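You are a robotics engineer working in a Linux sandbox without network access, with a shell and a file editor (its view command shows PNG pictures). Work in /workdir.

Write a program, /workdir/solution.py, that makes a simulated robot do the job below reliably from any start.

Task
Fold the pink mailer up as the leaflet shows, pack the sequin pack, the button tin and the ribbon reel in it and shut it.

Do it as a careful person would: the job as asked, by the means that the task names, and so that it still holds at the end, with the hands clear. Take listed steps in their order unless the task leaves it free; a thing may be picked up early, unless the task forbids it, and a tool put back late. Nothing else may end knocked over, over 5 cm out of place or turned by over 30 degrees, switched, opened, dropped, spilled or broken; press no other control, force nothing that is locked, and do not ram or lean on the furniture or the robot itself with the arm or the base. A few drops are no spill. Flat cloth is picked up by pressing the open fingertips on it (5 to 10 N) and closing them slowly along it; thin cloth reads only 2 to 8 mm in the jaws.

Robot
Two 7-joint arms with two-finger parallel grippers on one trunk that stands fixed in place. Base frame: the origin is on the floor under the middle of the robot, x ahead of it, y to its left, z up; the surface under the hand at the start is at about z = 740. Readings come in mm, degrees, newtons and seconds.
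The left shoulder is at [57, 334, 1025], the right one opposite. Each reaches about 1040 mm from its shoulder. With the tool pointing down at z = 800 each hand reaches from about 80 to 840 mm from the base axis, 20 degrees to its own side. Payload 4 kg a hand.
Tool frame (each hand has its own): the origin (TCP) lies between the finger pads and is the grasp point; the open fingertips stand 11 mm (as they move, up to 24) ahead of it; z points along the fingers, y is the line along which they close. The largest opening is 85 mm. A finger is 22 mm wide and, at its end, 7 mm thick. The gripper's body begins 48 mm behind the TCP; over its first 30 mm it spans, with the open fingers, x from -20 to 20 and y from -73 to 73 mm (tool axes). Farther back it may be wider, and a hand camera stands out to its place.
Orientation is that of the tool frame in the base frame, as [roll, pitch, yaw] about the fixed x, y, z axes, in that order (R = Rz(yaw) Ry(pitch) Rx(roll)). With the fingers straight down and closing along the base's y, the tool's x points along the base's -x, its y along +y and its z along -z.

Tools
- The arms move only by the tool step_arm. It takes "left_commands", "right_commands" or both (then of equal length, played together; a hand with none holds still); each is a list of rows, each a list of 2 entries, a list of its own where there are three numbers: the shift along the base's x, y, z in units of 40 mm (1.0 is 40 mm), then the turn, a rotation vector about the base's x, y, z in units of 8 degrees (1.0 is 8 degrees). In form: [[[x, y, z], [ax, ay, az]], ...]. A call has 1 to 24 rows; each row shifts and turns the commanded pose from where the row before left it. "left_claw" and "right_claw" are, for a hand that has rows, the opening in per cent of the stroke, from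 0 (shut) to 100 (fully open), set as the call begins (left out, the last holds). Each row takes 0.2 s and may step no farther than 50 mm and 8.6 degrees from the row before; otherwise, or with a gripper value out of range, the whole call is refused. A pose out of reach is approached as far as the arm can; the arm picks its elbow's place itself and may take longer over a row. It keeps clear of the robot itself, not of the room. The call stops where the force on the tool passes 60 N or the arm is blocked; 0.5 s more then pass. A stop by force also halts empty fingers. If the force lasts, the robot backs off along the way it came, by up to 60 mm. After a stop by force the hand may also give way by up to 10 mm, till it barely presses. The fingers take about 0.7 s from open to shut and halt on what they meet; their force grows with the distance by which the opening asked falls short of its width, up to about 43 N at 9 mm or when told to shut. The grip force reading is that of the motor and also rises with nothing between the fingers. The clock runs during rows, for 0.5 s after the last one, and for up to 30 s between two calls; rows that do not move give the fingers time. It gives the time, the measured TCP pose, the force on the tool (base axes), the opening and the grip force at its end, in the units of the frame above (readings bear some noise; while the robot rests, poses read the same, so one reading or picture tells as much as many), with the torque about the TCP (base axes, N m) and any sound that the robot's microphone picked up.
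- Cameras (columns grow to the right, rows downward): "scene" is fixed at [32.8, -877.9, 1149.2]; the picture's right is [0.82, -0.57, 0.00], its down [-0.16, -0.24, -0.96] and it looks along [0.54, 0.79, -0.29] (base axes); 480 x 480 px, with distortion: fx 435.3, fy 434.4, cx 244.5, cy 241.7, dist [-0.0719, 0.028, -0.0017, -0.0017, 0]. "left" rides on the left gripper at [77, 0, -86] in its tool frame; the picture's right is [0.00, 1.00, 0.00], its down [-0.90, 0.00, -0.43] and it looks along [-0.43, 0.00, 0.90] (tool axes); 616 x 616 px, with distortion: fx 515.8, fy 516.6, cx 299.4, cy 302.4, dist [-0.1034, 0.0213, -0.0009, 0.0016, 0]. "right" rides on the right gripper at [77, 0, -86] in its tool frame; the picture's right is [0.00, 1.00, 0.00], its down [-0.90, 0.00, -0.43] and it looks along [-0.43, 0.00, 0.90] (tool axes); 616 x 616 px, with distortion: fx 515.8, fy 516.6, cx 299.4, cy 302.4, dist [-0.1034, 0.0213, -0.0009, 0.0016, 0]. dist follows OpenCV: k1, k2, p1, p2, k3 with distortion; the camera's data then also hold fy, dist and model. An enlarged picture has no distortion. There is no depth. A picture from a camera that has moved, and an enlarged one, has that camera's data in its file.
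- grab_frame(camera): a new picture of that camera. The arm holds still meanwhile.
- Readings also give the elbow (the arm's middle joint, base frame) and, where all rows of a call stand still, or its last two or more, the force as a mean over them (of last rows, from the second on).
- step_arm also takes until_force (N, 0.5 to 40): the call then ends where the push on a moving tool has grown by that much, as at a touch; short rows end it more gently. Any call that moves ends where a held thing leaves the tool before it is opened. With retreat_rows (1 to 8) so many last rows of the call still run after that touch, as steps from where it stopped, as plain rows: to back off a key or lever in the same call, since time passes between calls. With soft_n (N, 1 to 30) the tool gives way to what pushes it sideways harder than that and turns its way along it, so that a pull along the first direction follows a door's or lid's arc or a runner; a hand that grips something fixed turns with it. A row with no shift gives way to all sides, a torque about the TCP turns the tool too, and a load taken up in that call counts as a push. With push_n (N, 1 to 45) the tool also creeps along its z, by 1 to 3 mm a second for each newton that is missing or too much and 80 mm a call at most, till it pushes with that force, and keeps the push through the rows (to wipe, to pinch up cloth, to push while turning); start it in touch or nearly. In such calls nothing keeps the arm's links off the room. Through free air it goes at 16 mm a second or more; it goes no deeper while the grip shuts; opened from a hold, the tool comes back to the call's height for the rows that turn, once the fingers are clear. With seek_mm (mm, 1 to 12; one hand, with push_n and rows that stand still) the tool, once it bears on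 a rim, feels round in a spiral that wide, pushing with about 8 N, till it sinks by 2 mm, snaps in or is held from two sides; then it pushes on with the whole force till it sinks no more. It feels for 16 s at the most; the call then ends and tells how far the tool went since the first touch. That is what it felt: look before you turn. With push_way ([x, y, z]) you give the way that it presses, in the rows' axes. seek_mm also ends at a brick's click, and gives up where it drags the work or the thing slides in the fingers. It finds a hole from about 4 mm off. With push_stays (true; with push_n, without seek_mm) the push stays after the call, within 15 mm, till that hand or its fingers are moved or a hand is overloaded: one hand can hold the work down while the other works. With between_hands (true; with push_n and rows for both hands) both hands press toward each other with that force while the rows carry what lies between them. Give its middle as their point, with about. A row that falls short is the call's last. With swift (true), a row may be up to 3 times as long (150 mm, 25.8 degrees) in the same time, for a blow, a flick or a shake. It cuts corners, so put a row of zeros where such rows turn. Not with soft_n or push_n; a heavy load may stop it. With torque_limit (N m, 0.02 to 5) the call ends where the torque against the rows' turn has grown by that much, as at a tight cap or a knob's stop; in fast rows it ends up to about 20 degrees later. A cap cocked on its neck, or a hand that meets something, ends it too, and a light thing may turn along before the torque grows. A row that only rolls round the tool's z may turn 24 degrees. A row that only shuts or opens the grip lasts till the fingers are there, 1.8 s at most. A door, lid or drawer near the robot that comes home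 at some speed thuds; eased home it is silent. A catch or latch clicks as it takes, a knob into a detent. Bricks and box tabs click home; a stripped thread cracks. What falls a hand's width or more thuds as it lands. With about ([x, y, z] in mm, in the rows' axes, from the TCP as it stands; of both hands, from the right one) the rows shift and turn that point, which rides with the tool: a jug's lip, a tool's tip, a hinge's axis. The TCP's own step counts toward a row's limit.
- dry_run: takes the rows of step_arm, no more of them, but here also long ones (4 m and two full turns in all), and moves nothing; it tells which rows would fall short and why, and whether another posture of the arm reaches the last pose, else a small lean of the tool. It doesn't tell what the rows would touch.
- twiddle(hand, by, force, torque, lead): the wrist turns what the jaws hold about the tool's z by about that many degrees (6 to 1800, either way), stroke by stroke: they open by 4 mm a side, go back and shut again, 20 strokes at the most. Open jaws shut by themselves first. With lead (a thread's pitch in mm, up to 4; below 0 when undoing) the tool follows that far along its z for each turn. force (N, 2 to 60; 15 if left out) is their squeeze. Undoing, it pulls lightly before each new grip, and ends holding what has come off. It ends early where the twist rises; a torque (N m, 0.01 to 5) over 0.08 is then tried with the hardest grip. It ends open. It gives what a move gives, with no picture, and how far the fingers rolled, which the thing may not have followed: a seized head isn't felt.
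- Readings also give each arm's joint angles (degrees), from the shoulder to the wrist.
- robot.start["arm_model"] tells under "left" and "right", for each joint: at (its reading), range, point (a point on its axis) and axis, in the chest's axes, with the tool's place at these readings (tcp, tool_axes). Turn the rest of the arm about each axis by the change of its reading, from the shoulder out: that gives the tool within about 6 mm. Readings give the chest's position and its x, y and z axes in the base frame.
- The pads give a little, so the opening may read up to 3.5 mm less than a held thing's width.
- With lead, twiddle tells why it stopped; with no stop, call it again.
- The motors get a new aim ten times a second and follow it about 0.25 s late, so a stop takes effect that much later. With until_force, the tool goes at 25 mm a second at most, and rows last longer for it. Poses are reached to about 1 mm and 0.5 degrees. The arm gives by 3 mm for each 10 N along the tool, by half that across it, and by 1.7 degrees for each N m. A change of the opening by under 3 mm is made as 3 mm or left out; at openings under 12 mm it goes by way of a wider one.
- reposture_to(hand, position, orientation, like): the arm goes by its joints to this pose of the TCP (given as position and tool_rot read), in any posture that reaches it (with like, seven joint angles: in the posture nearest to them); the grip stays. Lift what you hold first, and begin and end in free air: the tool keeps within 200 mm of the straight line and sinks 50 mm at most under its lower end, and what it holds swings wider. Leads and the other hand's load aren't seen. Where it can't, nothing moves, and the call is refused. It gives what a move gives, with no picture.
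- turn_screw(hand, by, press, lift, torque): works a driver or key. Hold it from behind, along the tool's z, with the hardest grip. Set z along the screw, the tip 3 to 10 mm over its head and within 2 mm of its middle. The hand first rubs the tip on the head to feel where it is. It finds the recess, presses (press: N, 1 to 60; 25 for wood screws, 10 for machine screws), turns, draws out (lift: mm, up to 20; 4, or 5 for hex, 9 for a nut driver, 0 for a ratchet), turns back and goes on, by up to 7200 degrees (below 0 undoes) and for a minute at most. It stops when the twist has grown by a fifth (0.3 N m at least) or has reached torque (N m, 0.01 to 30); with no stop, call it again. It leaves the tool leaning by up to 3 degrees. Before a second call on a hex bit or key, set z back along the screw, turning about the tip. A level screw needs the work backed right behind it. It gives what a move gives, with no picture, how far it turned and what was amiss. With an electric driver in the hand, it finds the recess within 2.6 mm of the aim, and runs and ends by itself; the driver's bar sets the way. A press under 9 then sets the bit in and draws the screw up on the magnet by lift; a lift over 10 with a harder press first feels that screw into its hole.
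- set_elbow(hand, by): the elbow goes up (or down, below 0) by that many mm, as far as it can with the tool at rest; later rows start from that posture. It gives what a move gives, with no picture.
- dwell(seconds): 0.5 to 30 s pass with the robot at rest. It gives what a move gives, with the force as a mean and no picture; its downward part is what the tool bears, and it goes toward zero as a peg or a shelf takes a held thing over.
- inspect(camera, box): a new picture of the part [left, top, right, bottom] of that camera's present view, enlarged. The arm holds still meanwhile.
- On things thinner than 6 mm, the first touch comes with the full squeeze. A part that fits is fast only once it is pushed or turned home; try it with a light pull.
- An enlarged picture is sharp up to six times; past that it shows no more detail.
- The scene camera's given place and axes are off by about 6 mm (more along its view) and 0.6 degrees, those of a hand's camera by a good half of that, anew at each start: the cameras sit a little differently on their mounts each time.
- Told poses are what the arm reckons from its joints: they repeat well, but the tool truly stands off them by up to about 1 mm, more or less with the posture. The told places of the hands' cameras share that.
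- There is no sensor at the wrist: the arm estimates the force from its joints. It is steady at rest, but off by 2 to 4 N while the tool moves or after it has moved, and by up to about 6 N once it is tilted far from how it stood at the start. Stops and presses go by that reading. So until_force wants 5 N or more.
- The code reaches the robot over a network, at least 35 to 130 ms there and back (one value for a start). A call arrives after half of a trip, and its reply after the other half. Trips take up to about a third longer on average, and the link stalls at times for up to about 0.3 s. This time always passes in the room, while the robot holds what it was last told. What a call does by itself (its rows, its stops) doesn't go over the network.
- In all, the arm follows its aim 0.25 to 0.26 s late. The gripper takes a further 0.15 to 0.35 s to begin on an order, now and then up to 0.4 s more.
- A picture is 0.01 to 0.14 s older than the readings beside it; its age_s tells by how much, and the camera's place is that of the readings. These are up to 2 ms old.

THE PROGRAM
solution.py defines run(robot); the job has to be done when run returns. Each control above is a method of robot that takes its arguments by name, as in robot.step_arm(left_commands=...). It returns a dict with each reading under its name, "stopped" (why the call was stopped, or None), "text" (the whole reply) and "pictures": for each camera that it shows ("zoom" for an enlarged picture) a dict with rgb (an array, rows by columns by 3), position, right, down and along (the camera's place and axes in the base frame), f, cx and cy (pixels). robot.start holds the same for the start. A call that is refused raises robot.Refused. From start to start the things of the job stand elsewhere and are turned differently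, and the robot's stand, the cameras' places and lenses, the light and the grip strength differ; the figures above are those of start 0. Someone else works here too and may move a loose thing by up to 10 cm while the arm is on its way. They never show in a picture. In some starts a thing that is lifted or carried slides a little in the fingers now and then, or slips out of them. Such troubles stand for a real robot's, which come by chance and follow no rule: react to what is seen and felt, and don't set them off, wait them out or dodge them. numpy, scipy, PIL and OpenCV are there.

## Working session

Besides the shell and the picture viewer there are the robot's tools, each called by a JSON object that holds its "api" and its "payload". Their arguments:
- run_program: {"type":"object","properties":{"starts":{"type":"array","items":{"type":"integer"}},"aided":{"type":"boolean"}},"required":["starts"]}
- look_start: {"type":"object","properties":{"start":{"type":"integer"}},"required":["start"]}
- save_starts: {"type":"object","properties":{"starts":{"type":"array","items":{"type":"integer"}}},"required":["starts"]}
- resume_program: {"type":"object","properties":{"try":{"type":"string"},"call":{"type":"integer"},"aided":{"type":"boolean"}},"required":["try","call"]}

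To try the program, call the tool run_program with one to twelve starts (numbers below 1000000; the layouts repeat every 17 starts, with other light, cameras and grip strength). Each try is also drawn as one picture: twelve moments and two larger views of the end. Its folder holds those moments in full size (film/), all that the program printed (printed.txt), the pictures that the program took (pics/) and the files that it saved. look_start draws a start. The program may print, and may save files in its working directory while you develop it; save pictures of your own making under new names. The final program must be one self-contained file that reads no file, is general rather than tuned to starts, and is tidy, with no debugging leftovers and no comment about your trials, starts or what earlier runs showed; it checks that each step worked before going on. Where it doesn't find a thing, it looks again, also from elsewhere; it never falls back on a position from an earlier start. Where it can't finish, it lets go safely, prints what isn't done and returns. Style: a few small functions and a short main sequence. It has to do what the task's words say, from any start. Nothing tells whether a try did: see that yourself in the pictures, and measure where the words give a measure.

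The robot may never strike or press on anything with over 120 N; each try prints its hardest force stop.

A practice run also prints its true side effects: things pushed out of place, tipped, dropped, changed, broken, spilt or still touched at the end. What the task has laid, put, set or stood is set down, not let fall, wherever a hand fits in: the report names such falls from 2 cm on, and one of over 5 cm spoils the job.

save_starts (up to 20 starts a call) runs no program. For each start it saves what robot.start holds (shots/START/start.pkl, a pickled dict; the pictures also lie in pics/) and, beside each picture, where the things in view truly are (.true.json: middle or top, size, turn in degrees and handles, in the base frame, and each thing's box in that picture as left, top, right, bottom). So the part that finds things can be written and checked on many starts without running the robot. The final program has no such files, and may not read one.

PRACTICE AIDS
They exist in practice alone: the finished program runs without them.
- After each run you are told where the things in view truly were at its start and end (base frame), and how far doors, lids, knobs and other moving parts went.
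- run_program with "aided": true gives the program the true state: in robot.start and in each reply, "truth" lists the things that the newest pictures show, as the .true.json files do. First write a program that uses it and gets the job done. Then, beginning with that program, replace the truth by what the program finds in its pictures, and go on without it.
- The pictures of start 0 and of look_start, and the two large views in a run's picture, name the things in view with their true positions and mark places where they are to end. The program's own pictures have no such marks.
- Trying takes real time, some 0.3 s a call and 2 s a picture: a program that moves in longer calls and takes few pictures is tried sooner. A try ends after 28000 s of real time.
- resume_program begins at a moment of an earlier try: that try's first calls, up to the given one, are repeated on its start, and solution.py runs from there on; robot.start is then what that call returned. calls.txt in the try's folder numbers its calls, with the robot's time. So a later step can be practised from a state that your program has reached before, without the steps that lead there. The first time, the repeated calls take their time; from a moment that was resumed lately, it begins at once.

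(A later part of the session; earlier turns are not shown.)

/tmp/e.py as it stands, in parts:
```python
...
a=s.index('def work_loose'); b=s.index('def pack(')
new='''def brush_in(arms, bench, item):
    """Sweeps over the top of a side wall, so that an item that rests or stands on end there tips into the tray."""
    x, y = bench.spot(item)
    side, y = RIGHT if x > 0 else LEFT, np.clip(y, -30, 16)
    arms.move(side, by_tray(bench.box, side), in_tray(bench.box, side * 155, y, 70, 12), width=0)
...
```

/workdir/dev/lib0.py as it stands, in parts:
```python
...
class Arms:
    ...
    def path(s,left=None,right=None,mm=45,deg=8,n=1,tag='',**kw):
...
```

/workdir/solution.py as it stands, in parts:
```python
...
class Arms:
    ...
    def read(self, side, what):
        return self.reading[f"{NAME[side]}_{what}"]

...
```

```bash
cd /workdir && cat > /tmp/sheet.py <<'E'
import sys,glob,cv2,numpy as np,os
def sheet(spec,out,cols=6,size=300):
    ims=[]
    for s,sel in spec:
        fs=sorted(glob.glob(f'/workdir/runs/056_start{s}/pics/*.png'))
        for f in sel(fs):
            im=cv2.resize(cv2.imread(f),(size,size),interpolation=cv2.INTER_AREA)
            im=np.uint8(np.clip(im*(110/np.median(im)),0,255))
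            cv2.putText(im,f'{s} '+os.path.basename(f)[:-4],(4,18),0,.55,(255,255,0),2); ims.append(im)
        while len(ims)%cols: ims.append(0*ims[0])
    cv2.imwrite(out,np.vstack([np.hstack(ims[i:i+cols]) for i in range(0,len(ims),cols)]))
sheet([(71,lambda f:f[-6:]),(73,lambda f:f[-6:]),(75,lambda f:f[-12:])],'/tmp/a.png')
E
python3 /tmp/sheet.py; sed -n 1,330p solution.py
```

```text
"""Fold the pink mailer, pack the three things in it and shut it.

Lengths are in mm, angles in degrees, poses are 4 x 4 matrices. The mailer's own frame lies on the
table under the middle of its floor, with x to the right and y toward the lid. A side is -1 (left)
or +1 (right) and also names the hand on that side.
"""
from contextlib import suppress
from functools import partial
from itertools import product, takewhile

import cv2
import numpy as np
from scipy import ndimage
from scipy.optimize import least_squares
from scipy.spatial.transform import Rotation

LEFT, RIGHT = -1, 1
NAME = {LEFT: "left", RIGHT: "right"}
TABLE_Z = 740.0
CARD = 3.0
FRONT, UP = np.array([0, -1.0, 0]), np.array([0, 0, 1.0])


class Failed(Exception):
    """A step did not work."""


def require(fact, trouble):
    if not fact:
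        raise Failed(trouble)


# ---------------------------------------------------------------- geometry

def unit(v):
    return np.asarray(v, float) / np.linalg.norm(v)


def shift(x=0.0, y=0.0, z=0.0):
    pose = np.eye(4)
    pose[:3, 3] = x, y, z
    return pose


def turn(x=0.0, y=0.0, z=0.0):
    pose = np.eye(4)
    pose[:3, :3] = Rotation.from_rotvec([x, y, z], degrees=True).as_matrix()
    return pose


def apply(pose, points):
    return np.asarray(points, float) @ pose[:3, :3].T + pose[:3, 3]


def aim(tips, back, camera):
    """Pose of a hand from its fingertips, the way to its wrist and the way to its camera."""
    z = -unit(back)
    x = unit(camera - z * (z @ camera))
    pose = shift(*tips)
    pose[:3, :3] = np.column_stack([x, np.cross(z, x), z])
    return pose


def leaning(side, angle, y=0.0):
    """The way to the wrist of a hand that leans to its own side."""
    return side * np.sin(np.radians(angle)), y, np.cos(np.radians(angle))


def tip_reach(width):
    """How far the fingertips stand ahead of the TCP at this opening."""
    return np.sqrt(57.5 ** 2 - (width / 2 - 5.7) ** 2) - 33


# ---------------------------------------------------------------- the mailer

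def make_panels():
    """name: (parent, point on the hinge, hinge axis, outline), all as the blank lies flat."""
    def mirrored(half):
        return half + [(-x, y) for x, y in half[::-1]]

    ear = [(95, 61.5), (145, 61.5), (149.5, 66), (149.5, 105), (125, 118.5), (95, 120)]
    wing = [(87, 124.5), (96, 125.5), (105, 130), (113, 136), (122, 145), (132, 158), (141, 173), (141, 211), (87, 230.5)]
    panels = {
        "floor": (None, (0, 0), (1, 0), mirrored([(98.2, -59), (98.2, 59)])),
        "front": ("floor", (0, -59), (-1, 0), mirrored([(95, -121), (95, -59)])),
        "back": ("floor", (0, 59), (1, 0), mirrored([(95, 59), (95, 122)])),
        "lid": ("back", (0, 122), (1, 0), mirrored([(87, 122), (87, 236.3)])),
        "tuck": ("lid", (0, 236.3), (1, 0), mirrored([(82, 236.3), (82, 275), (77, 287), (64, 293.5)])),
    }
    for side, name in NAME.items():
        for part, parent, hinge, outline in (
                ("outer", "floor", 98.2, [(98.2, -60.3), (161.4, -60.3), (161.4, 60.3), (98.2, 60.3)]),
                ("top", f"{name} outer", 161.4, [(161.4, -56.5), (168.2, -56.5), (168.2, 56.5), (161.4, 56.5)]),
                ("inner", f"{name} top", 168.2, [(168.2, -56.5), (228.5, -53), (228.5, 53), (168.2, 56.5)]),
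                ("front ear", "front", 95, [(x, -y) for x, y in ear[::-1]]),
                ("back ear", "back", 95, ear),
                ("wing", "lid", 87, wing)):
            panels[f"{name} {part}"] = parent, (side * hinge, 0), (0, -side), [(side * x, y) for x, y in outline[::side]]
    return panels


PANELS = make_panels()


class Mailer:
    """Where the mailer lies, and how far each of its creases is folded."""

    def __init__(self, x, y, yaw):
        self.place = np.array([x, y, yaw], float)
        self.angles = dict.fromkeys(PANELS, 0.0)

    @property
    def pose(self):
        return shift(*self.place[:2], TABLE_Z) @ turn(z=self.place[2])

    def panel(self, name, changed=None):
        """Takes a panel from the flat blank to the base frame, with some angles changed if given."""
        parent, (x, y), axis, _ = PANELS[name]
        if parent is None:
            return self.pose
        angle = (changed or {}).get(name, self.angles[name])
        fold = shift(x, y, CARD / 2) @ turn(*np.multiply(axis, angle)) @ shift(-x, -y, -CARD / 2)
        return self.panel(parent, changed) @ fold

    def aim(self, tips, back, camera):
        return self.pose @ aim(tips, back, camera)


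# ---------------------------------------------------------------- the arms

class Arms:
    """Moves the hands. A hand's pose has the tool's axes and lies between the two fingertips."""

    def __init__(self, robot):
        self.robot = robot
        self.reading = robot.start
        self.goal = {side: self.tcp(side) for side in NAME}
        self.width = {side: self.opening(side) for side in NAME}
        self.mounts = {side: np.zeros(6) for side in NAME}
        self.clicks = 0

    def call(self, control, **arguments):
        self.reading = control(**arguments)
        self.clicks += "".join(line for line in self.reading["text"].splitlines() if "heard" in line).count("click")

    def picture(self, side):
        return Picture(self.robot.grab_frame(camera=NAME[side])["pictures"][NAME[side]], self.mounts[side])

    def read(self, side, what):
        return self.reading[f"{NAME[side]}_{what}"]

    def opening(self, side):
        return float(np.clip(self.read(side, "gripper_width"), 0, 85))

    def tcp(self, side):
        pose = shift(*self.read(side, "position"))
        pose[:3, :3] = Rotation.from_euler("xyz", self.read(side, "tool_rot"), degrees=True).as_matrix()
        return pose

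    def tips(self, side):
        return self.tcp(side) @ shift(z=tip_reach(self.opening(side)))

    def move(self, side, *path, width=None, **options):
        return self.move_both({side: path}, {} if width is None else {side: width}, **options)

    def move_both(self, paths, widths=None, step=45.0, least=1, **options):
        """Leads the hands through their poses, `step` mm a row at most. True if nothing stopped them."""
        self.width.update(widths or {})
        rows = {side: [] for side in paths}
        for k in range(max(map(len, paths.values()))):
            legs = {}
            for side, path in paths.items():
                old, new = self.goal[side], path[min(k, len(path) - 1)] @ shift(z=-tip_reach(self.width[side]))
                legs[side] = (new[:3, 3] - old[:3, 3], Rotation.from_matrix(new[:3, :3] @ old[:3, :3].T).as_rotvec(degrees=True))
                self.goal[side] = new
            count = int(np.ceil(max(max(np.linalg.norm(way) / step, np.linalg.norm(angle) / 8.4, least)
                                    for way, angle in legs.values())))
            for side, (way, angle) in legs.items():
                rows[side] += [[list(way / count / 40), list(angle / count / 8)]] * count
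        options.update({f"{NAME[side]}_claw": width / 0.85 for side, width in (widths or {}).items()})
        for first in range(0, max(map(len, rows.values())), 24):
            commands = {f"{NAME[side]}_commands": rows[side][first:first + 24] for side in rows}
            self.call(self.robot.step_arm, **commands, **options)
            stop = self.reading["stopped"]
            if stop or "out of reach" in self.reading["text"]:
                self.goal.update({side: self.tcp(side) for side in (NAME if stop else paths)})
                require(not stop or "was asked" in stop or "left the tool" in stop, "a hand has run into something")
                return False
        return True

    def here(self, side):
        """The pose that the hand was last sent to."""
        return self.goal[side] @ shift(z=tip_reach(self.width[side]))

    def grip(self, side, width):
        self.move(side, self.here(side), width=width, least=4)
        return self.opening(side)

    def settle(self, side, joints):
        """Keeps the hand where it is, but brings the arm's joints back near these angles."""
        if np.abs(np.subtract(self.read(side, "joint angles"), joints)).max() > 12:
            goal = self.goal[side]
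            self.call(self.robot.reposture_to, hand=NAME[side], position=list(goal[:3, 3]), like=list(joints),
                      orientation=list(Rotation.from_matrix(goal[:3, :3]).as_euler("xyz", degrees=True)))

    def wait(self, seconds):
        self.call(self.robot.dwell, seconds=seconds)


# ---------------------------------------------------------------- seeing

# Ranges of hue (0 is red, -90 yellow, 90 blue), saturation and log(brightness), all against the grey of the table.
COLOURS = {
    "table": ((-120, 0, -0.8), (240, 0.12, 0.42)),
    "fingers": ((-120, 0, -9), (240, 9, -0.75)),
    "mailer": ((-30, 0.19, -0.75), (30, 1.2, 3)),
    "sequin pack": ((-100, 0.3, -1.2), (-64, 9, 3)),
    "button tin": ((140, 0.09, -1.6), (215, 9, 3)),
    "ribbon reel": ((40, 0.4, -1.2), (90, 9, 3)),
    "underside": ((-120, 0, 0), (240, 0.19, 3)),
}
SHOWN = 616
ROUND = np.array([(np.cos(angle), np.sin(angle)) for angle in np.radians(range(0, 360, 10))])
# For each item, its width between the fingers and points round its top.
ITEMS = {
    "sequin pack": (75, np.array([(x, y, 16) for x in (-37.5, 37.5) for y in (-20, 20)])),
    "button tin": (51, np.array([(x, y, 17) for x, y in 25.5 * ROUND])),
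    "ribbon reel": (52, np.array([(x, y, 17) for x, y in 23.3 * ROUND])),
}
CELL = 5
GRID = np.dstack([*np.mgrid[150:1000:CELL, -750:750:CELL], np.full((170, 300), TABLE_Z)])


def closed(mask, size=7):
    return cv2.morphologyEx(mask, cv2.MORPH_CLOSE, cv2.getStructuringElement(cv2.MORPH_ELLIPSE, (size, size)))


def signed_distance(mask):
    """Pixels from the edge of a mask, below zero inside it."""
    inside, outside = (cv2.distanceTransform(np.uint8(m), cv2.DIST_L2, cv2.DIST_MASK_PRECISE) for m in (mask > 0, mask == 0))
    return np.where(mask, 0.5 - inside, outside - 0.5)


def sample(image, pixels, beyond=0.0):
    return ndimage.map_coordinates(image, np.moveaxis(pixels, -1, 0)[::-1], order=1, cval=beyond, output=float)


class Picture:
    """A picture of a hand's camera, freed of distortion and sorted by colour."""

    def __init__(self, data, mount):
        self.lens = np.array([[data["f"], 0, data["cx"]], [0, data["fy"], data["cy"]], [0, 0, 1]])
        self.told = shift(*data["position"])
        self.told[:3, :3] = np.column_stack([data["right"], data["down"], data["along"]])
        self.mount = mount
        rgb = cv2.undistort(np.float32(data["rgb"]), self.lens, np.array(data["dist"], float))
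        red, green, blue = cv2.split(np.log(cv2.GaussianBlur(rgb, (0, 0), 1) + 4))
        tint = np.dstack([red - green, blue - green, np.maximum(red, np.maximum(green, blue))])
        grey = (np.abs(tint[..., 0] - 0.05) < 0.16) & (np.abs(tint[..., 1] + 0.08) < 0.16) & (tint[..., 2] > 3.8)
        tint -= np.median(tint[grey], axis=0) if grey.any() else (0.05, -0.08, 4.6)
        saturation, hue = cv2.cartToPolar(*cv2.split(tint)[:2], angleInDegrees=True)
        colour = np.dstack([(hue + 120) % 360 - 120, saturation, tint[..., 2]])
        self.masks = {name: cv2.inRange(colour, *span) // 255 for name, span in COLOURS.items()}
        for plain in ("table", "underside"):
            self.masks[plain] &= cv2.morphologyEx(tint[..., 2], cv2.MORPH_GRADIENT, np.ones((5, 5))) < 0.13
        self.masks["mailer"] = closed(cv2.medianBlur(self.masks["mailer"], 3))
        self.from_pink = signed_distance(self.masks["mailer"])
        self.votes = np.where(self.masks["mailer"], 1, self.masks["fingers"] - 1.0)

    @property
    def camera(self):
        return self.told @ shift(*self.mount[:3]) @ turn(*self.mount[3:])

    def project(self, points):
        camera = self.camera
        seen = (points - camera[:3, 3]) @ camera[:3, :3] @ self.lens.T
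        return seen[..., :2] / np.maximum(seen[..., 2:], 1)


def spread(corners, spacing):
    """Points along a closed outline."""
    return np.vstack([np.linspace(a, b, int(np.hypot(*np.subtract(a, b)) / spacing) + 2)[1:]
                      for a, b in zip(corners, np.roll(corners, -1, axis=0))])


def faces(box, picture):
    """Takes each panel's face that the camera sees from the plane of the blank to the base frame."""
    eye, poses = picture.camera[:3, 3], {name: box.panel(name) for name in PANELS}
    return {name: pose @ shift(z=CARD * ((eye - pose[:3, 3]) @ pose[:3, 2] > CARD / 2)) for name, pose in poses.items()}


def flat(points):
    return np.column_stack([points, np.zeros(len(points))])


def silhouette(box, picture):
    mask = np.zeros_like(picture.masks["mailer"])
    for name, face in faces(box, picture).items():
        corners = picture.project(apply(face, flat(PANELS[name][3])))
        cv2.fillConvexPoly(mask, np.int32(16 * corners), 1, shift=4)
    return closed(mask)


def contour(box, picture):
    """For each panel, the points of its edges that should lie on the pink outline in this picture."""
    depth = -signed_distance(silhouette(box, picture))
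    unhidden = 1.0 - cv2.dilate(cv2.medianBlur(picture.masks["fingers"], 9), np.ones((9, 9)))
    points = {}
    for name, face in faces(box, picture).items():
        edge = flat(spread(PANELS[name][3], 5))
        pixels = picture.project(apply(face, edge))
        edge = edge[(sample(depth, pixels, 9) < 1.5) & (sample(unhidden, pixels) > 0.5) & (np.abs(pixels - SHOWN / 2).max(1) < SHOWN / 2 - 10)]
        points[name] = apply(np.linalg.inv(box.panel(name)) @ face, edge)
    return points


def fit_mailer(box, pictures, free=(), mounts=()):
    """Fits the mailer's place, some of its angles and, if given, the cameras' mounts to the pink outlines.

    Returns the share of the outlines that then lies where it should.
    """
    start = np.concatenate([box.place, [box.angles[name] for name in free], *mounts])
    doubt = np.concatenate([(20, 20, 10), [4] * len(free), *[(2, 2, 3, 0.2, 0.2, 0.2)] * len(mounts)])

    def misses(values):
        box.place[:], angles, *parts = np.split(values, [3, *range(3 + len(free), len(values), 6)])
        box.angles.update(zip(free, angles))
        for mount, part in zip(mounts, parts):
            mount[:] = part
        poses = {name: box.panel(name) for name in PANELS}
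```

View /tmp/a.png

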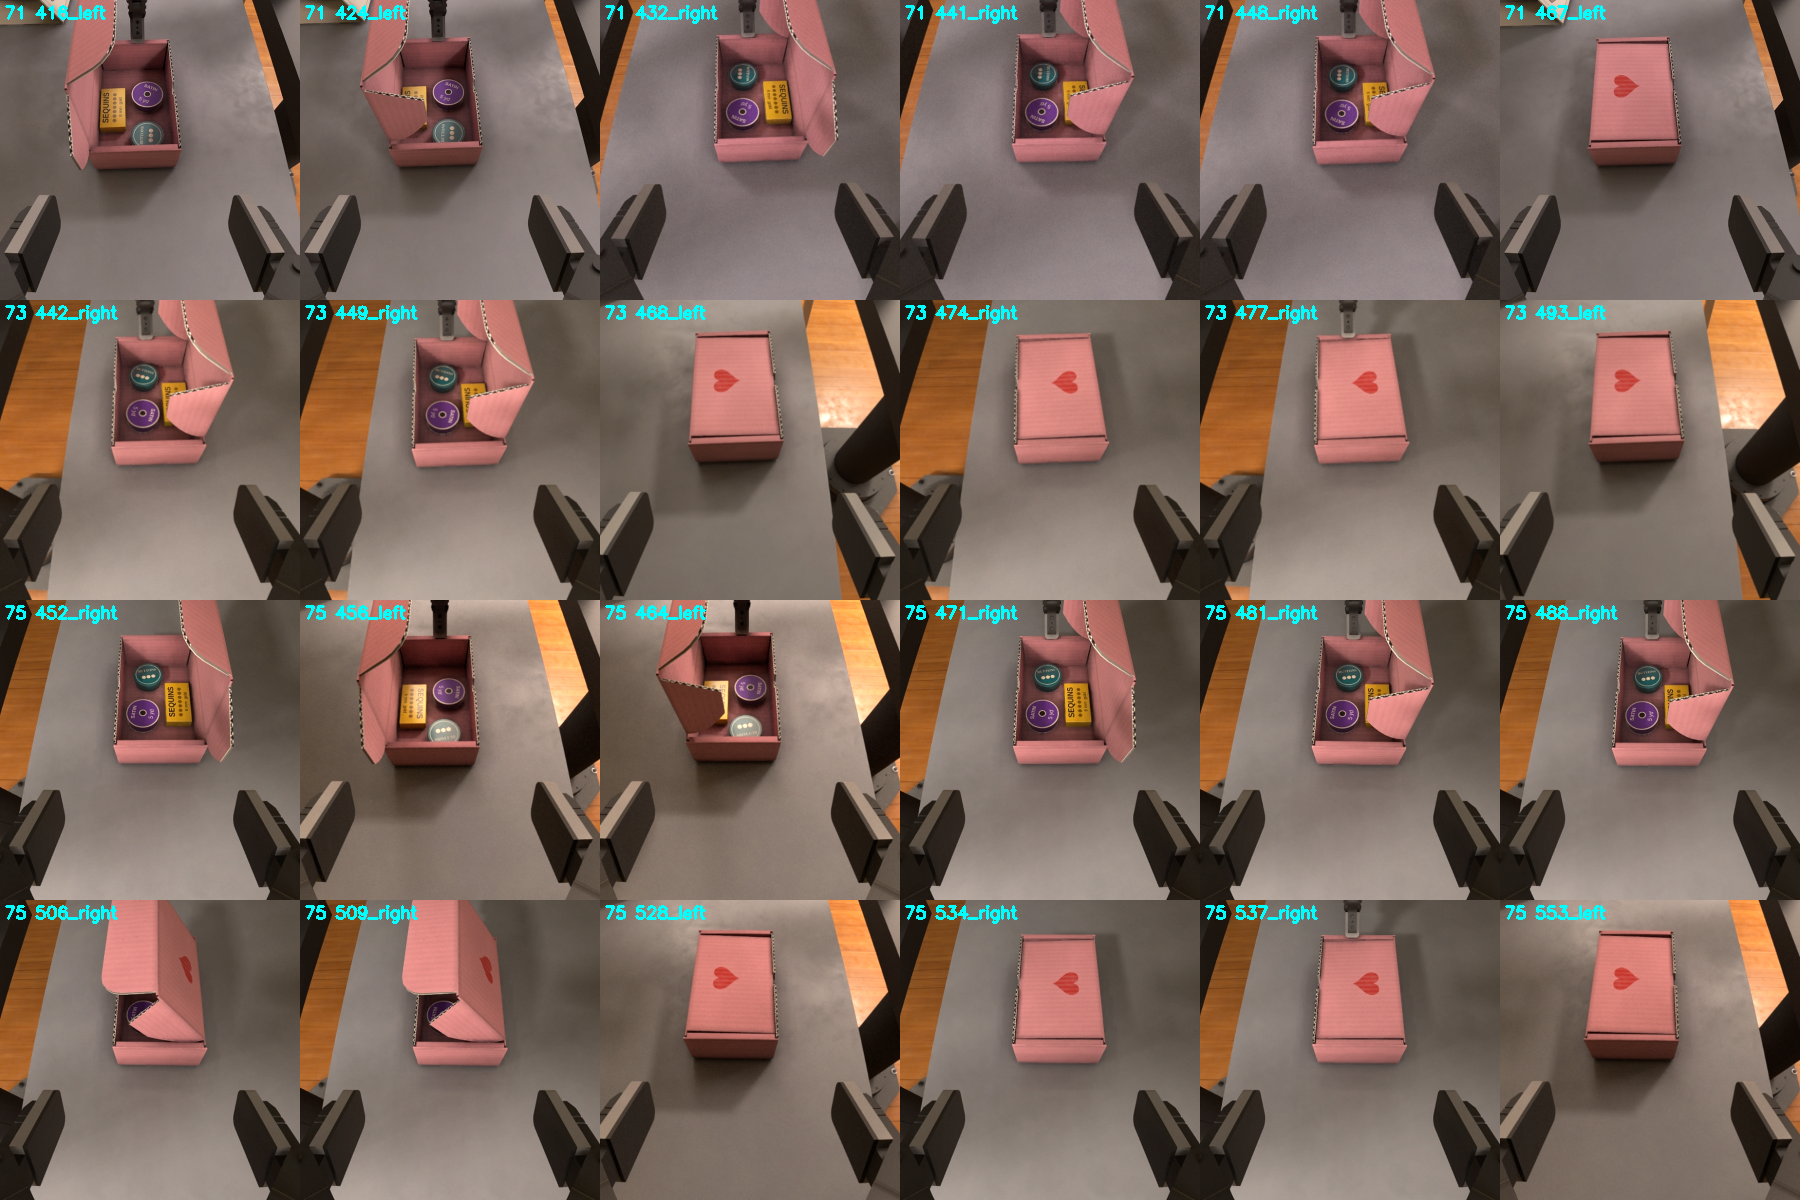

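```bash
cd /workdir && sed -n 330,640p solution.py
```

```text
        poses = {name: box.panel(name) for name in PANELS}
        return np.concatenate([sample(picture.from_pink, picture.project(np.vstack([apply(poses[n], p) for n, p in points.items()])), 50)
                               for picture, points in zip(pictures, contours)])

    def cost(change):
        return np.append(scale * np.arctan(misses(start + change) / scale), change / doubt)
    change = 0 * start
    for scale in (10, 4, 1.5):
        contours = [contour(box, picture) for picture in pictures]
        change = least_squares(cost, change, x_scale=doubt, max_nfev=15).x
        left = np.abs(misses(start + change))
    return np.sum(left < 2.5) / max(len(left), 60)


def search_mailer(box, pictures, reach, swing):
    """Tries places all round the present one, first in long steps, and keeps that which puts most of the card on pink."""
    blank = np.mgrid[-220.0:221:22, -110:290:22].reshape(2, -1).T
    points = np.vstack([apply(np.linalg.inv(box.pose) @ box.panel(name), (*point, 0)) for name, (*_, outline) in PANELS.items()
                        for point in blank if cv2.pointPolygonTest(np.float32(outline), point, False) > 0])

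    def ranked(place, reach, swing, step):
        spots, best = place[:2] + np.mgrid[-reach:reach + 1:step, -reach:reach + 1:step].reshape(2, -1).T, []
        for yaw in place[2] + np.arange(-swing, swing + 1, step * 0.4):
            placed = apply(standing(0, 0, yaw), points) + flat(spots)[:, None]
            score = np.clip(sum(sample(picture.votes, picture.project(placed)) for picture in pictures), -1, 1).sum(1)
            best.append((score.max(), *spots[score.argmax()], yaw))
        return sorted(best, reverse=True)
    box.place[:] = max(ranked(rough[1:], 20, 8, 5)[0] for rough in ranked(box.place, reach, swing, 20)[:6])[1:]


def scan_crease(box, picture, name):
    """Tries all angles of a crease, and keeps that which covers the pink best. Where many do, the expected one wins."""
    expected, scores = box.angles[name], {}
    for box.angles[name] in (expected, *range(-10, 121, 5)):
        scores[box.angles[name]] = np.sum(picture.votes * silhouette(box, picture)) - 15 * abs(box.angles[name] - expected)
    box.angles[name] = max(scores, key=scores.get)


def look(arms, box, side, *creases):
    """Finds the mailer again with the camera of a resting hand, and measures these creases."""
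    free = list(dict.fromkeys([*creases, *(name for name in ("front", "back") if box.angles[name] > 45)]))
    for height in (0, 120, 220):
        if height:
            arms.move(side, shift(z=height) @ resting(box, side))
        picture, before = arms.picture(side), (box.place.copy(), dict(box.angles))
        for searching in (False, True):
            if searching:
                search_mailer(box, [picture], 140, 48)
            fit_mailer(box, [picture])
            for name in creases:
                scan_crease(box, picture, name)
            if fit_mailer(box, [picture], free) > 0.65:
                return
            box.place[:], box.angles = before[0], dict(before[1])
    raise Failed("the mailer can't be made out")


def standing(x, y, yaw=0.0):
    return shift(x, y, TABLE_Z) @ turn(z=yaw)


def find_item(item, colour, pictures, raised=0.0):
    """The place (x, y, yaw) at which the item best fills a patch of this colour, or None.

    The patch shows the item's top and as much of its sides as is not in shade.
    """
    found, top = [], ITEMS[item][1]
    for picture in pictures:
        camera = picture.camera
        for patch in cv2.findContours(closed(picture.masks[colour], 3), cv2.RETR_LIST, cv2.CHAIN_APPROX_SIMPLE)[0]:
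            ray = camera[:3, :3] @ np.linalg.solve(picture.lens, (*patch.mean(axis=(0, 1)), 1))
            if -cv2.contourArea(patch, oriented=True) < 500 or ray[2] > -0.3:
                continue
            depth = (TABLE_Z - camera[2, 3]) / ray[2]

            def misses(guess):
                body = np.vstack([top, top * (1, 1, np.clip(guess[3] / 10, 0, 1))])
                pixels = picture.project(apply(standing(*guess[:3]) @ shift(z=raised), body))
                return ((pixels @ ROUND.T).max(0) - (patch[:, 0] @ ROUND.T).max(0)) * depth / picture.lens[0, 0]
            for yaw in (0, 60, 120):
                fit = least_squares(misses, (*(camera[:2, 3] + depth * ray[:2]), yaw, 5), loss="soft_l1", max_nfev=30)
                found.append((np.abs(fit.fun).mean(), *fit.x[:3]))
    return np.array(min(found)[1:]) if found and min(found)[0] < 3 else None


def map_table(box, places, pictures):
    """For each cell of the grid, how far it lies from the table's edges and from things that are not part of the job."""
    bare = np.zeros(GRID.shape[:2], bool)
    for picture in pictures:
        ours = silhouette(box, picture)
        for item, place in places.items():
            body = np.vstack([ITEMS[item][1], ITEMS[item][1] * (1, 1, 0)])
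            cv2.fillConvexPoly(ours, cv2.convexHull(np.int32(picture.project(apply(standing(*place), body)))), 1)
        plain = cv2.erode(picture.masks["table"] | cv2.dilate(ours, np.ones((33, 33))), np.ones((5, 5)))
        bare |= ndimage.binary_opening(sample(plain, picture.project(GRID)) > 0.5, np.ones((11, 11)))
    return -signed_distance(ndimage.binary_fill_holes(bare)) * CELL


# ---------------------------------------------------------------- the table and the three things

SHOULDER = {LEFT: (57, 334), RIGHT: (57, -334)}
SURVEY_JOINTS = (-30, 18, -62, 82, 10, 89, 143)
# Balls (x, y, z, radius) that fill the open hand: fingers, knuckles, body, camera and wrist.
HAND = np.array([(0, -46, -8, 11), (0, 46, -8, 11), (0, -58, -42, 18), (0, 58, -42, 18), (-10, 0, -105, 46),
                 (80, 0, -112, 24), (40, 0, -160, 50), (0, 0, -230, 46)])


def overview(side, x=520, y=330, z=1170, lean=25, camera=UP):
    return aim((x, -side * y, z), (0, -side * np.tan(np.radians(lean)), 1), camera)


def wrist_reach(side, pose):
    """How far the wrist is from the shoulder, seen from above."""
    return np.hypot(*(apply(pose, (0, 0, -330))[:2] - SHOULDER[side]))


def rise(arms, side, height=140):
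    """Takes a hand straight up, if it is lower than this, and opens it."""
    arms.move(side, shift(z=max(TABLE_Z + height - arms.here(side)[2, 3], 0)) @ arms.here(side))
    arms.move(side, arms.here(side), width=85)


class Bench:
    """What the cameras show of the table: the mailer, the three things and the room that is free."""

    def __init__(self):
        self.box, self.places, self.room, self.surveys = Mailer(520, 0, 0), {}, None, 0
        self.tumbled = None

    def survey(self, arms):
        """Takes pictures from three sides with both hands. The blank's outline in them also trues up the cameras."""
        pictures, elsewhere = [], shift(x=-25 * self.surveys, z=15 * self.surveys)
        self.surveys += 1
        self.box.place[:], arms.mounts = (520, 0, 0), {side: np.zeros(6) for side in NAME}
        for view in ((390, 165, 1130, 6, np.array([-1.0, 0, 0])), (), (500, 200, 990, 45)):
            arms.move_both({side: [elsewhere @ overview(side, *view)] for side in NAME}, dict.fromkeys(NAME, 85))
            for side in NAME:
                if not pictures:
                    arms.settle(side, SURVEY_JOINTS)
            pictures += [arms.picture(side) for side in NAME]
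        search_mailer(self.box, pictures, 260, 180)
        fit_mailer(self.box, pictures)
        require(fit_mailer(self.box, pictures, mounts=list(arms.mounts.values())) > 0.7, "the flat mailer can't be made out")
        for item in ITEMS:
            self.find(arms, item, pictures)
        self.room = map_table(self.box, self.places, pictures)

    def room_at(self, points):
        return sample(self.room, (points[..., 1::-1] - GRID[0, 0, 1::-1]) / CELL, -50)

    def make_out(self, item, pictures, raised):
        """Where these pictures show an item, or None. A round one that has tumbled may show its plain underside."""
        place = find_item(item, item, pictures, raised)
        if place is None and item == self.tumbled != "sequin pack":
            place = find_item(item, "underside", pictures, raised)
            return place if place is not None and self.room_at(place[None]) > 20 else None
        return place

    def find(self, arms, item, pictures=(), raised=0.0):
        """Finds an item in these pictures, or else from high up, at one place after another."""
        place = self.make_out(item, pictures, raised)
        for side, (x, y) in product(NAME, ((520, 330), (400, 130), (600, 130), (400, 480))):
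            if place is None:
                rise(arms, side, 260)
                arms.move(side, overview(side, x, y))
                place = self.make_out(item, [arms.picture(side)], raised)
                arms.move(side, overview(side))
        require(place is not None, f"the {item} can't be found")
        self.places[item] = place

    def spot(self, item):
        """Where an item lies in the mailer's frame."""
        return apply(np.linalg.inv(self.box.pose), (*self.places[item][:2], 0))[:2]

    def is_packed(self, item):
        return self.box.angles["left inner"] > 45 and np.all(np.abs(self.spot(item)) < (74, 46))

    def clearance(self, side, pose, item):
        """How far the open hand stays from everything but this item, and its wrist from the shoulder."""
        solid = [apply(self.box.panel(name), flat(spread(panel[3], 15))) for name, panel in PANELS.items()]
        solid += [apply(standing(*place), ITEMS[other][1]) for other, place in self.places.items() if other != item]
        centres = apply(pose, HAND[:, :3])
        apart = np.linalg.norm(centres[:, None] - np.vstack(solid), axis=2).min(1)
        apart = np.minimum(apart, self.room_at(centres) + 0.35 * (centres[:, 2] - TABLE_Z)) - HAND[:, 3]
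        return min(*apart, wrist_reach(side, pose) - 235)


def over(x, y, yaw, z, tilt):
    """The hand over a place on the table. Its camera points toward yaw, and it leans that way by tilt."""
    return standing(x, y, yaw) @ shift(z=z) @ turn(y=tilt) @ aim((0, 0, 0), UP, np.array([1.0, 0, 0]))


def plan_grasp(bench, item, tilt):
    """The hand for an item, and the yaw at which that hand has most room."""
    x, y, yaw = bench.places[item]
    side = LEFT if y > 40 else RIGHT
    yaws = [(yaw - 90 - 170) % 180 + 170] if item == "sequin pack" else range(180, 321, 10)
    if side == RIGHT:
        yaws = [(yaw - 90 - 10) % 180 + 10] if item == "sequin pack" else range(180, 39, -10)
    return side, max(yaws, key=lambda yaw: min(bench.clearance(side, over(x, y, yaw, 6, tilt), item), 20))


def take(arms, side, item, pose):
    """Lowers the open hand round an item and closes it. True if the item is then between the fingers."""
    width, opening = ITEMS[item][0], arms.width[side]
    if arms.move(side, pose, step=12, until_force=12) and abs(arms.grip(side, width - 7) - width + 1) < 3.5:
        return True
    arms.grip(side, opening)
    return False


def pick_up(arms, bench, item, tilt):
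    """Takes an item by its sides, after a look from close by. Returns the hand that holds it."""
    for _ in range(4):
        require(not bench.is_packed(item), f"the {item} has slipped into the tray")
        place = bench.places[item]
        side, yaw = plan_grasp(bench, item, tilt)
        arms.move(side, over(*place[:2], yaw, 150, tilt), over(*place[:2], yaw, 60, tilt), width=85)
        near = arms.here(side)
        bench.find(arms, item, [arms.picture(side)])
        if np.allclose(arms.here(side), near) and np.hypot(*(bench.places[item] - place)[:2]) < 12 and plan_grasp(bench, item, tilt)[0] == side:
            place, yaw = bench.places[item], plan_grasp(bench, item, tilt)[1]
            arms.move(side, over(*place[:2], yaw, 30, tilt))
            if take(arms, side, item, over(*place[:2], yaw, 7, tilt)):
                return side
        rise(arms, side)
    raise Failed(f"the {item} can't be picked up")


def carry(arms, side, item, *path, **options):
    """Moves a hand that holds an item. True if it still has it at the end."""
    arms.move(side, *path, **options)
    return arms.opening(side) > ITEMS[item][0] - 5


def set_down(arms, side, item, pose):
    """Lowers an item till it stands, lets go and lifts the hand."""
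    arms.move(side, shift(z=-5) @ pose, step=8, until_force=6)
    arms.grip(side, min(ITEMS[item][0] + 8, 85))
    arms.move(side, arms.here(side) @ shift(z=-30), step=15)


# ---------------------------------------------------------------- making room

MIDDLE = shift(0, 51)
NOTCH = np.array([149.5, 60.3])
HULL = flat([(side * x, y) for side in NAME for x, y in ((0, -135), (95, -121), (149, -105), (231, -53), (231, 53), (141, 211), (77, 290))[::side]])


def working_place(bench):
    """The place that suits the arms best at which the blank, with its lid away from the robot, and the right hand have room."""
    needed = np.vstack([HULL, (280, 100, 0)])
    places = sorted(np.mgrid[470:565:5, 50:180:10].reshape(2, -1).T, key=lambda place: place[0] + 0.2 * abs(place @ (0.7, 1) - 450))
    return np.array([*max(places, key=lambda place: min(bench.room_at(apply(standing(*place, -90), needed)).min(), 15)), -90])


def way_to(bench, goal):
    """Poses of the blank on its way to a place. It slides before it turns much, and swerves where the room is tight."""
    start, end = (pose @ MIDDLE for pose in (bench.box.pose, standing(*goal)))
    slide, angle = (end - start)[:3, 3], (goal[2] - bench.box.place[2] + 180) % 360 - 180

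    def way(swerve):
        return [shift(*slide * min(1, 1.6 * part)) @ shift(y=swerve * np.sin(np.pi * part) ** 2) @ start
                @ turn(z=angle * part ** 1.5) @ np.linalg.inv(MIDDLE)
                for part in np.linspace(0, 1, int((np.linalg.norm(slide) + swerve) / 14 + abs(angle) / 5) + 2)]

    def room(poses):
        points = np.vstack([apply(pose, HULL) for pose in poses[len(poses) // 4:]])
        return min(bench.room_at(points[points[:, 0] > 480]).min(), 8)
    return max(map(way, (0, 30, 60)), key=room)


def make_room(arms, bench, goal):
    """Sets those items aside that lie where the blank or the fingers have to go."""
    def distance_from(poses):
        covered = np.zeros(GRID.shape[:2], np.uint8)
        for pose in poses:
            cv2.fillPoly(covered, [np.int32((apply(pose, HULL)[:, 1::-1] - GRID[0, 0, 1::-1]) / CELL)], 1)
        return signed_distance(covered) * CELL
    aside = np.minimum(distance_from(way_to(bench, goal)) - 10, distance_from([standing(*goal)]) - 35)
    for item in ITEMS:
        radius = ITEMS[item][0] * 0.57
        for _ in range(4):
            away = np.linalg.norm(GRID[..., :2] - bench.places[item][:2], axis=2)
            if aside.flat[away.argmin()] > radius:
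                break
            side = pick_up(arms, bench, item, 0)
            margins = [aside - radius - 15, bench.room - radius - 20, 580 - np.linalg.norm(GRID[..., :2] - SHOULDER[side], axis=2), GRID[..., 0] - 320]
            margins += [np.linalg.norm(GRID[..., :2] - place[:2], axis=2) - 110 for other, place in bench.places.items() if other != item]
            x, y, _ = GRID.reshape(-1, 3)[np.argmax(np.minimum(np.min(margins, axis=0), 0) * 20 - away)]
            yaw = 180 - side * 45
            if carry(arms, side, item, shift(z=24) @ arms.here(side), over(x, y, yaw, 31, 0), over(x, y, yaw, 14, 0), step=30):
                set_down(arms, side, item, over(x, y, yaw, 7, 0))
                bench.places[item] = np.array([x, y, yaw + 90])
            else:
                bench.find(arms, item)
            rise(arms, side)


def in_notch(pose, side, notch, z, play):
    """The hand with its shut fingertips in a corner between an ear and a side flap. Far out, it leans toward the robot."""
    far = apply(pose, (*notch * NOTCH, 0))[0] - 500
    hand = aim((0, 0, 0), (-np.clip(far / 900, -0.15, 0.22), 0, 1), np.array([0, side, 0.0]))
    size = np.max(FINGERTIP[:8] @ hand[:3, :3].T @ pose[:3, :2] * -notch, axis=0)
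    return shift(*apply(pose, (*notch * (NOTCH + size + play), z))) @ hand


def slide_blank(arms, bench, goal):
    """Takes the blank between two fingertips in opposite corners, and leads it toward the goal as far as the arms can."""
    def within_reach(pose, notches):
        hands = {side: in_notch(pose, side, notches[side], 0, 0) for side in NAME}
```

```bash
cd /workdir && cat > /tmp/sheet2.py <<'E'
exec(open('/tmp/sheet.py').read().split("sheet([(71")[0])
def rng(a,b): return lambda fs:[f for f in fs if a<=int(os.path.basename(f)[:3])<=b]
sheet([(75,rng(307,351)),(76,rng(367,426))],'/tmp/b.png',cols=7,size=270)
E
python3 /tmp/sheet2.py; ls -la --time-style=full-iso runs/056_start70/solution.py runs/056_start81/film.png runs/056_start70/film.png keep/solution_056.py; ls dev
```

```text
-rw-r--r-- 1 agent agent  57139 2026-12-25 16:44:12.119221836 +0000 keep/solution_056.py
-rw-r--r-- 1 agent agent 916986 1970-01-01 00:00:00.000000000 +0000 runs/056_start70/film.png
-rw-r--r-- 1 agent agent  57139 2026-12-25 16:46:35.130185716 +0000 runs/056_start70/solution.py
-rw-r--r-- 1 agent agent 932098 1970-01-01 00:00:00.000000000 +0000 runs/056_start81/film.png
a.png
all_scene.png
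b.png
build.sh
chk.py
drop.py
ed.py
ends.py
fake.py
geo.py
hooks.py
layouts.png
layouts.py
leaf.py
lib0.py
mkstate.py
mounts.pkl
offline.py
plan.py
replay.py
s49.py
sheet.py
state59.pkl
state59a.pkl
state69.pkl
sum.sh
swivel.py
t1.py
t10.py
t11.py
t12.py
t13.py
t2.py
t3.py
t4.py
t5.py
t6.py
t7.py
t8.py
t9.py
util.py
vt1.py
vt10.py
vt11.py
vt12.py
vt13.py
vt2.py
vt3.py
vt4.py
vt5.py
vt6.py
vt7.py
vt8.py
vt9.py
```

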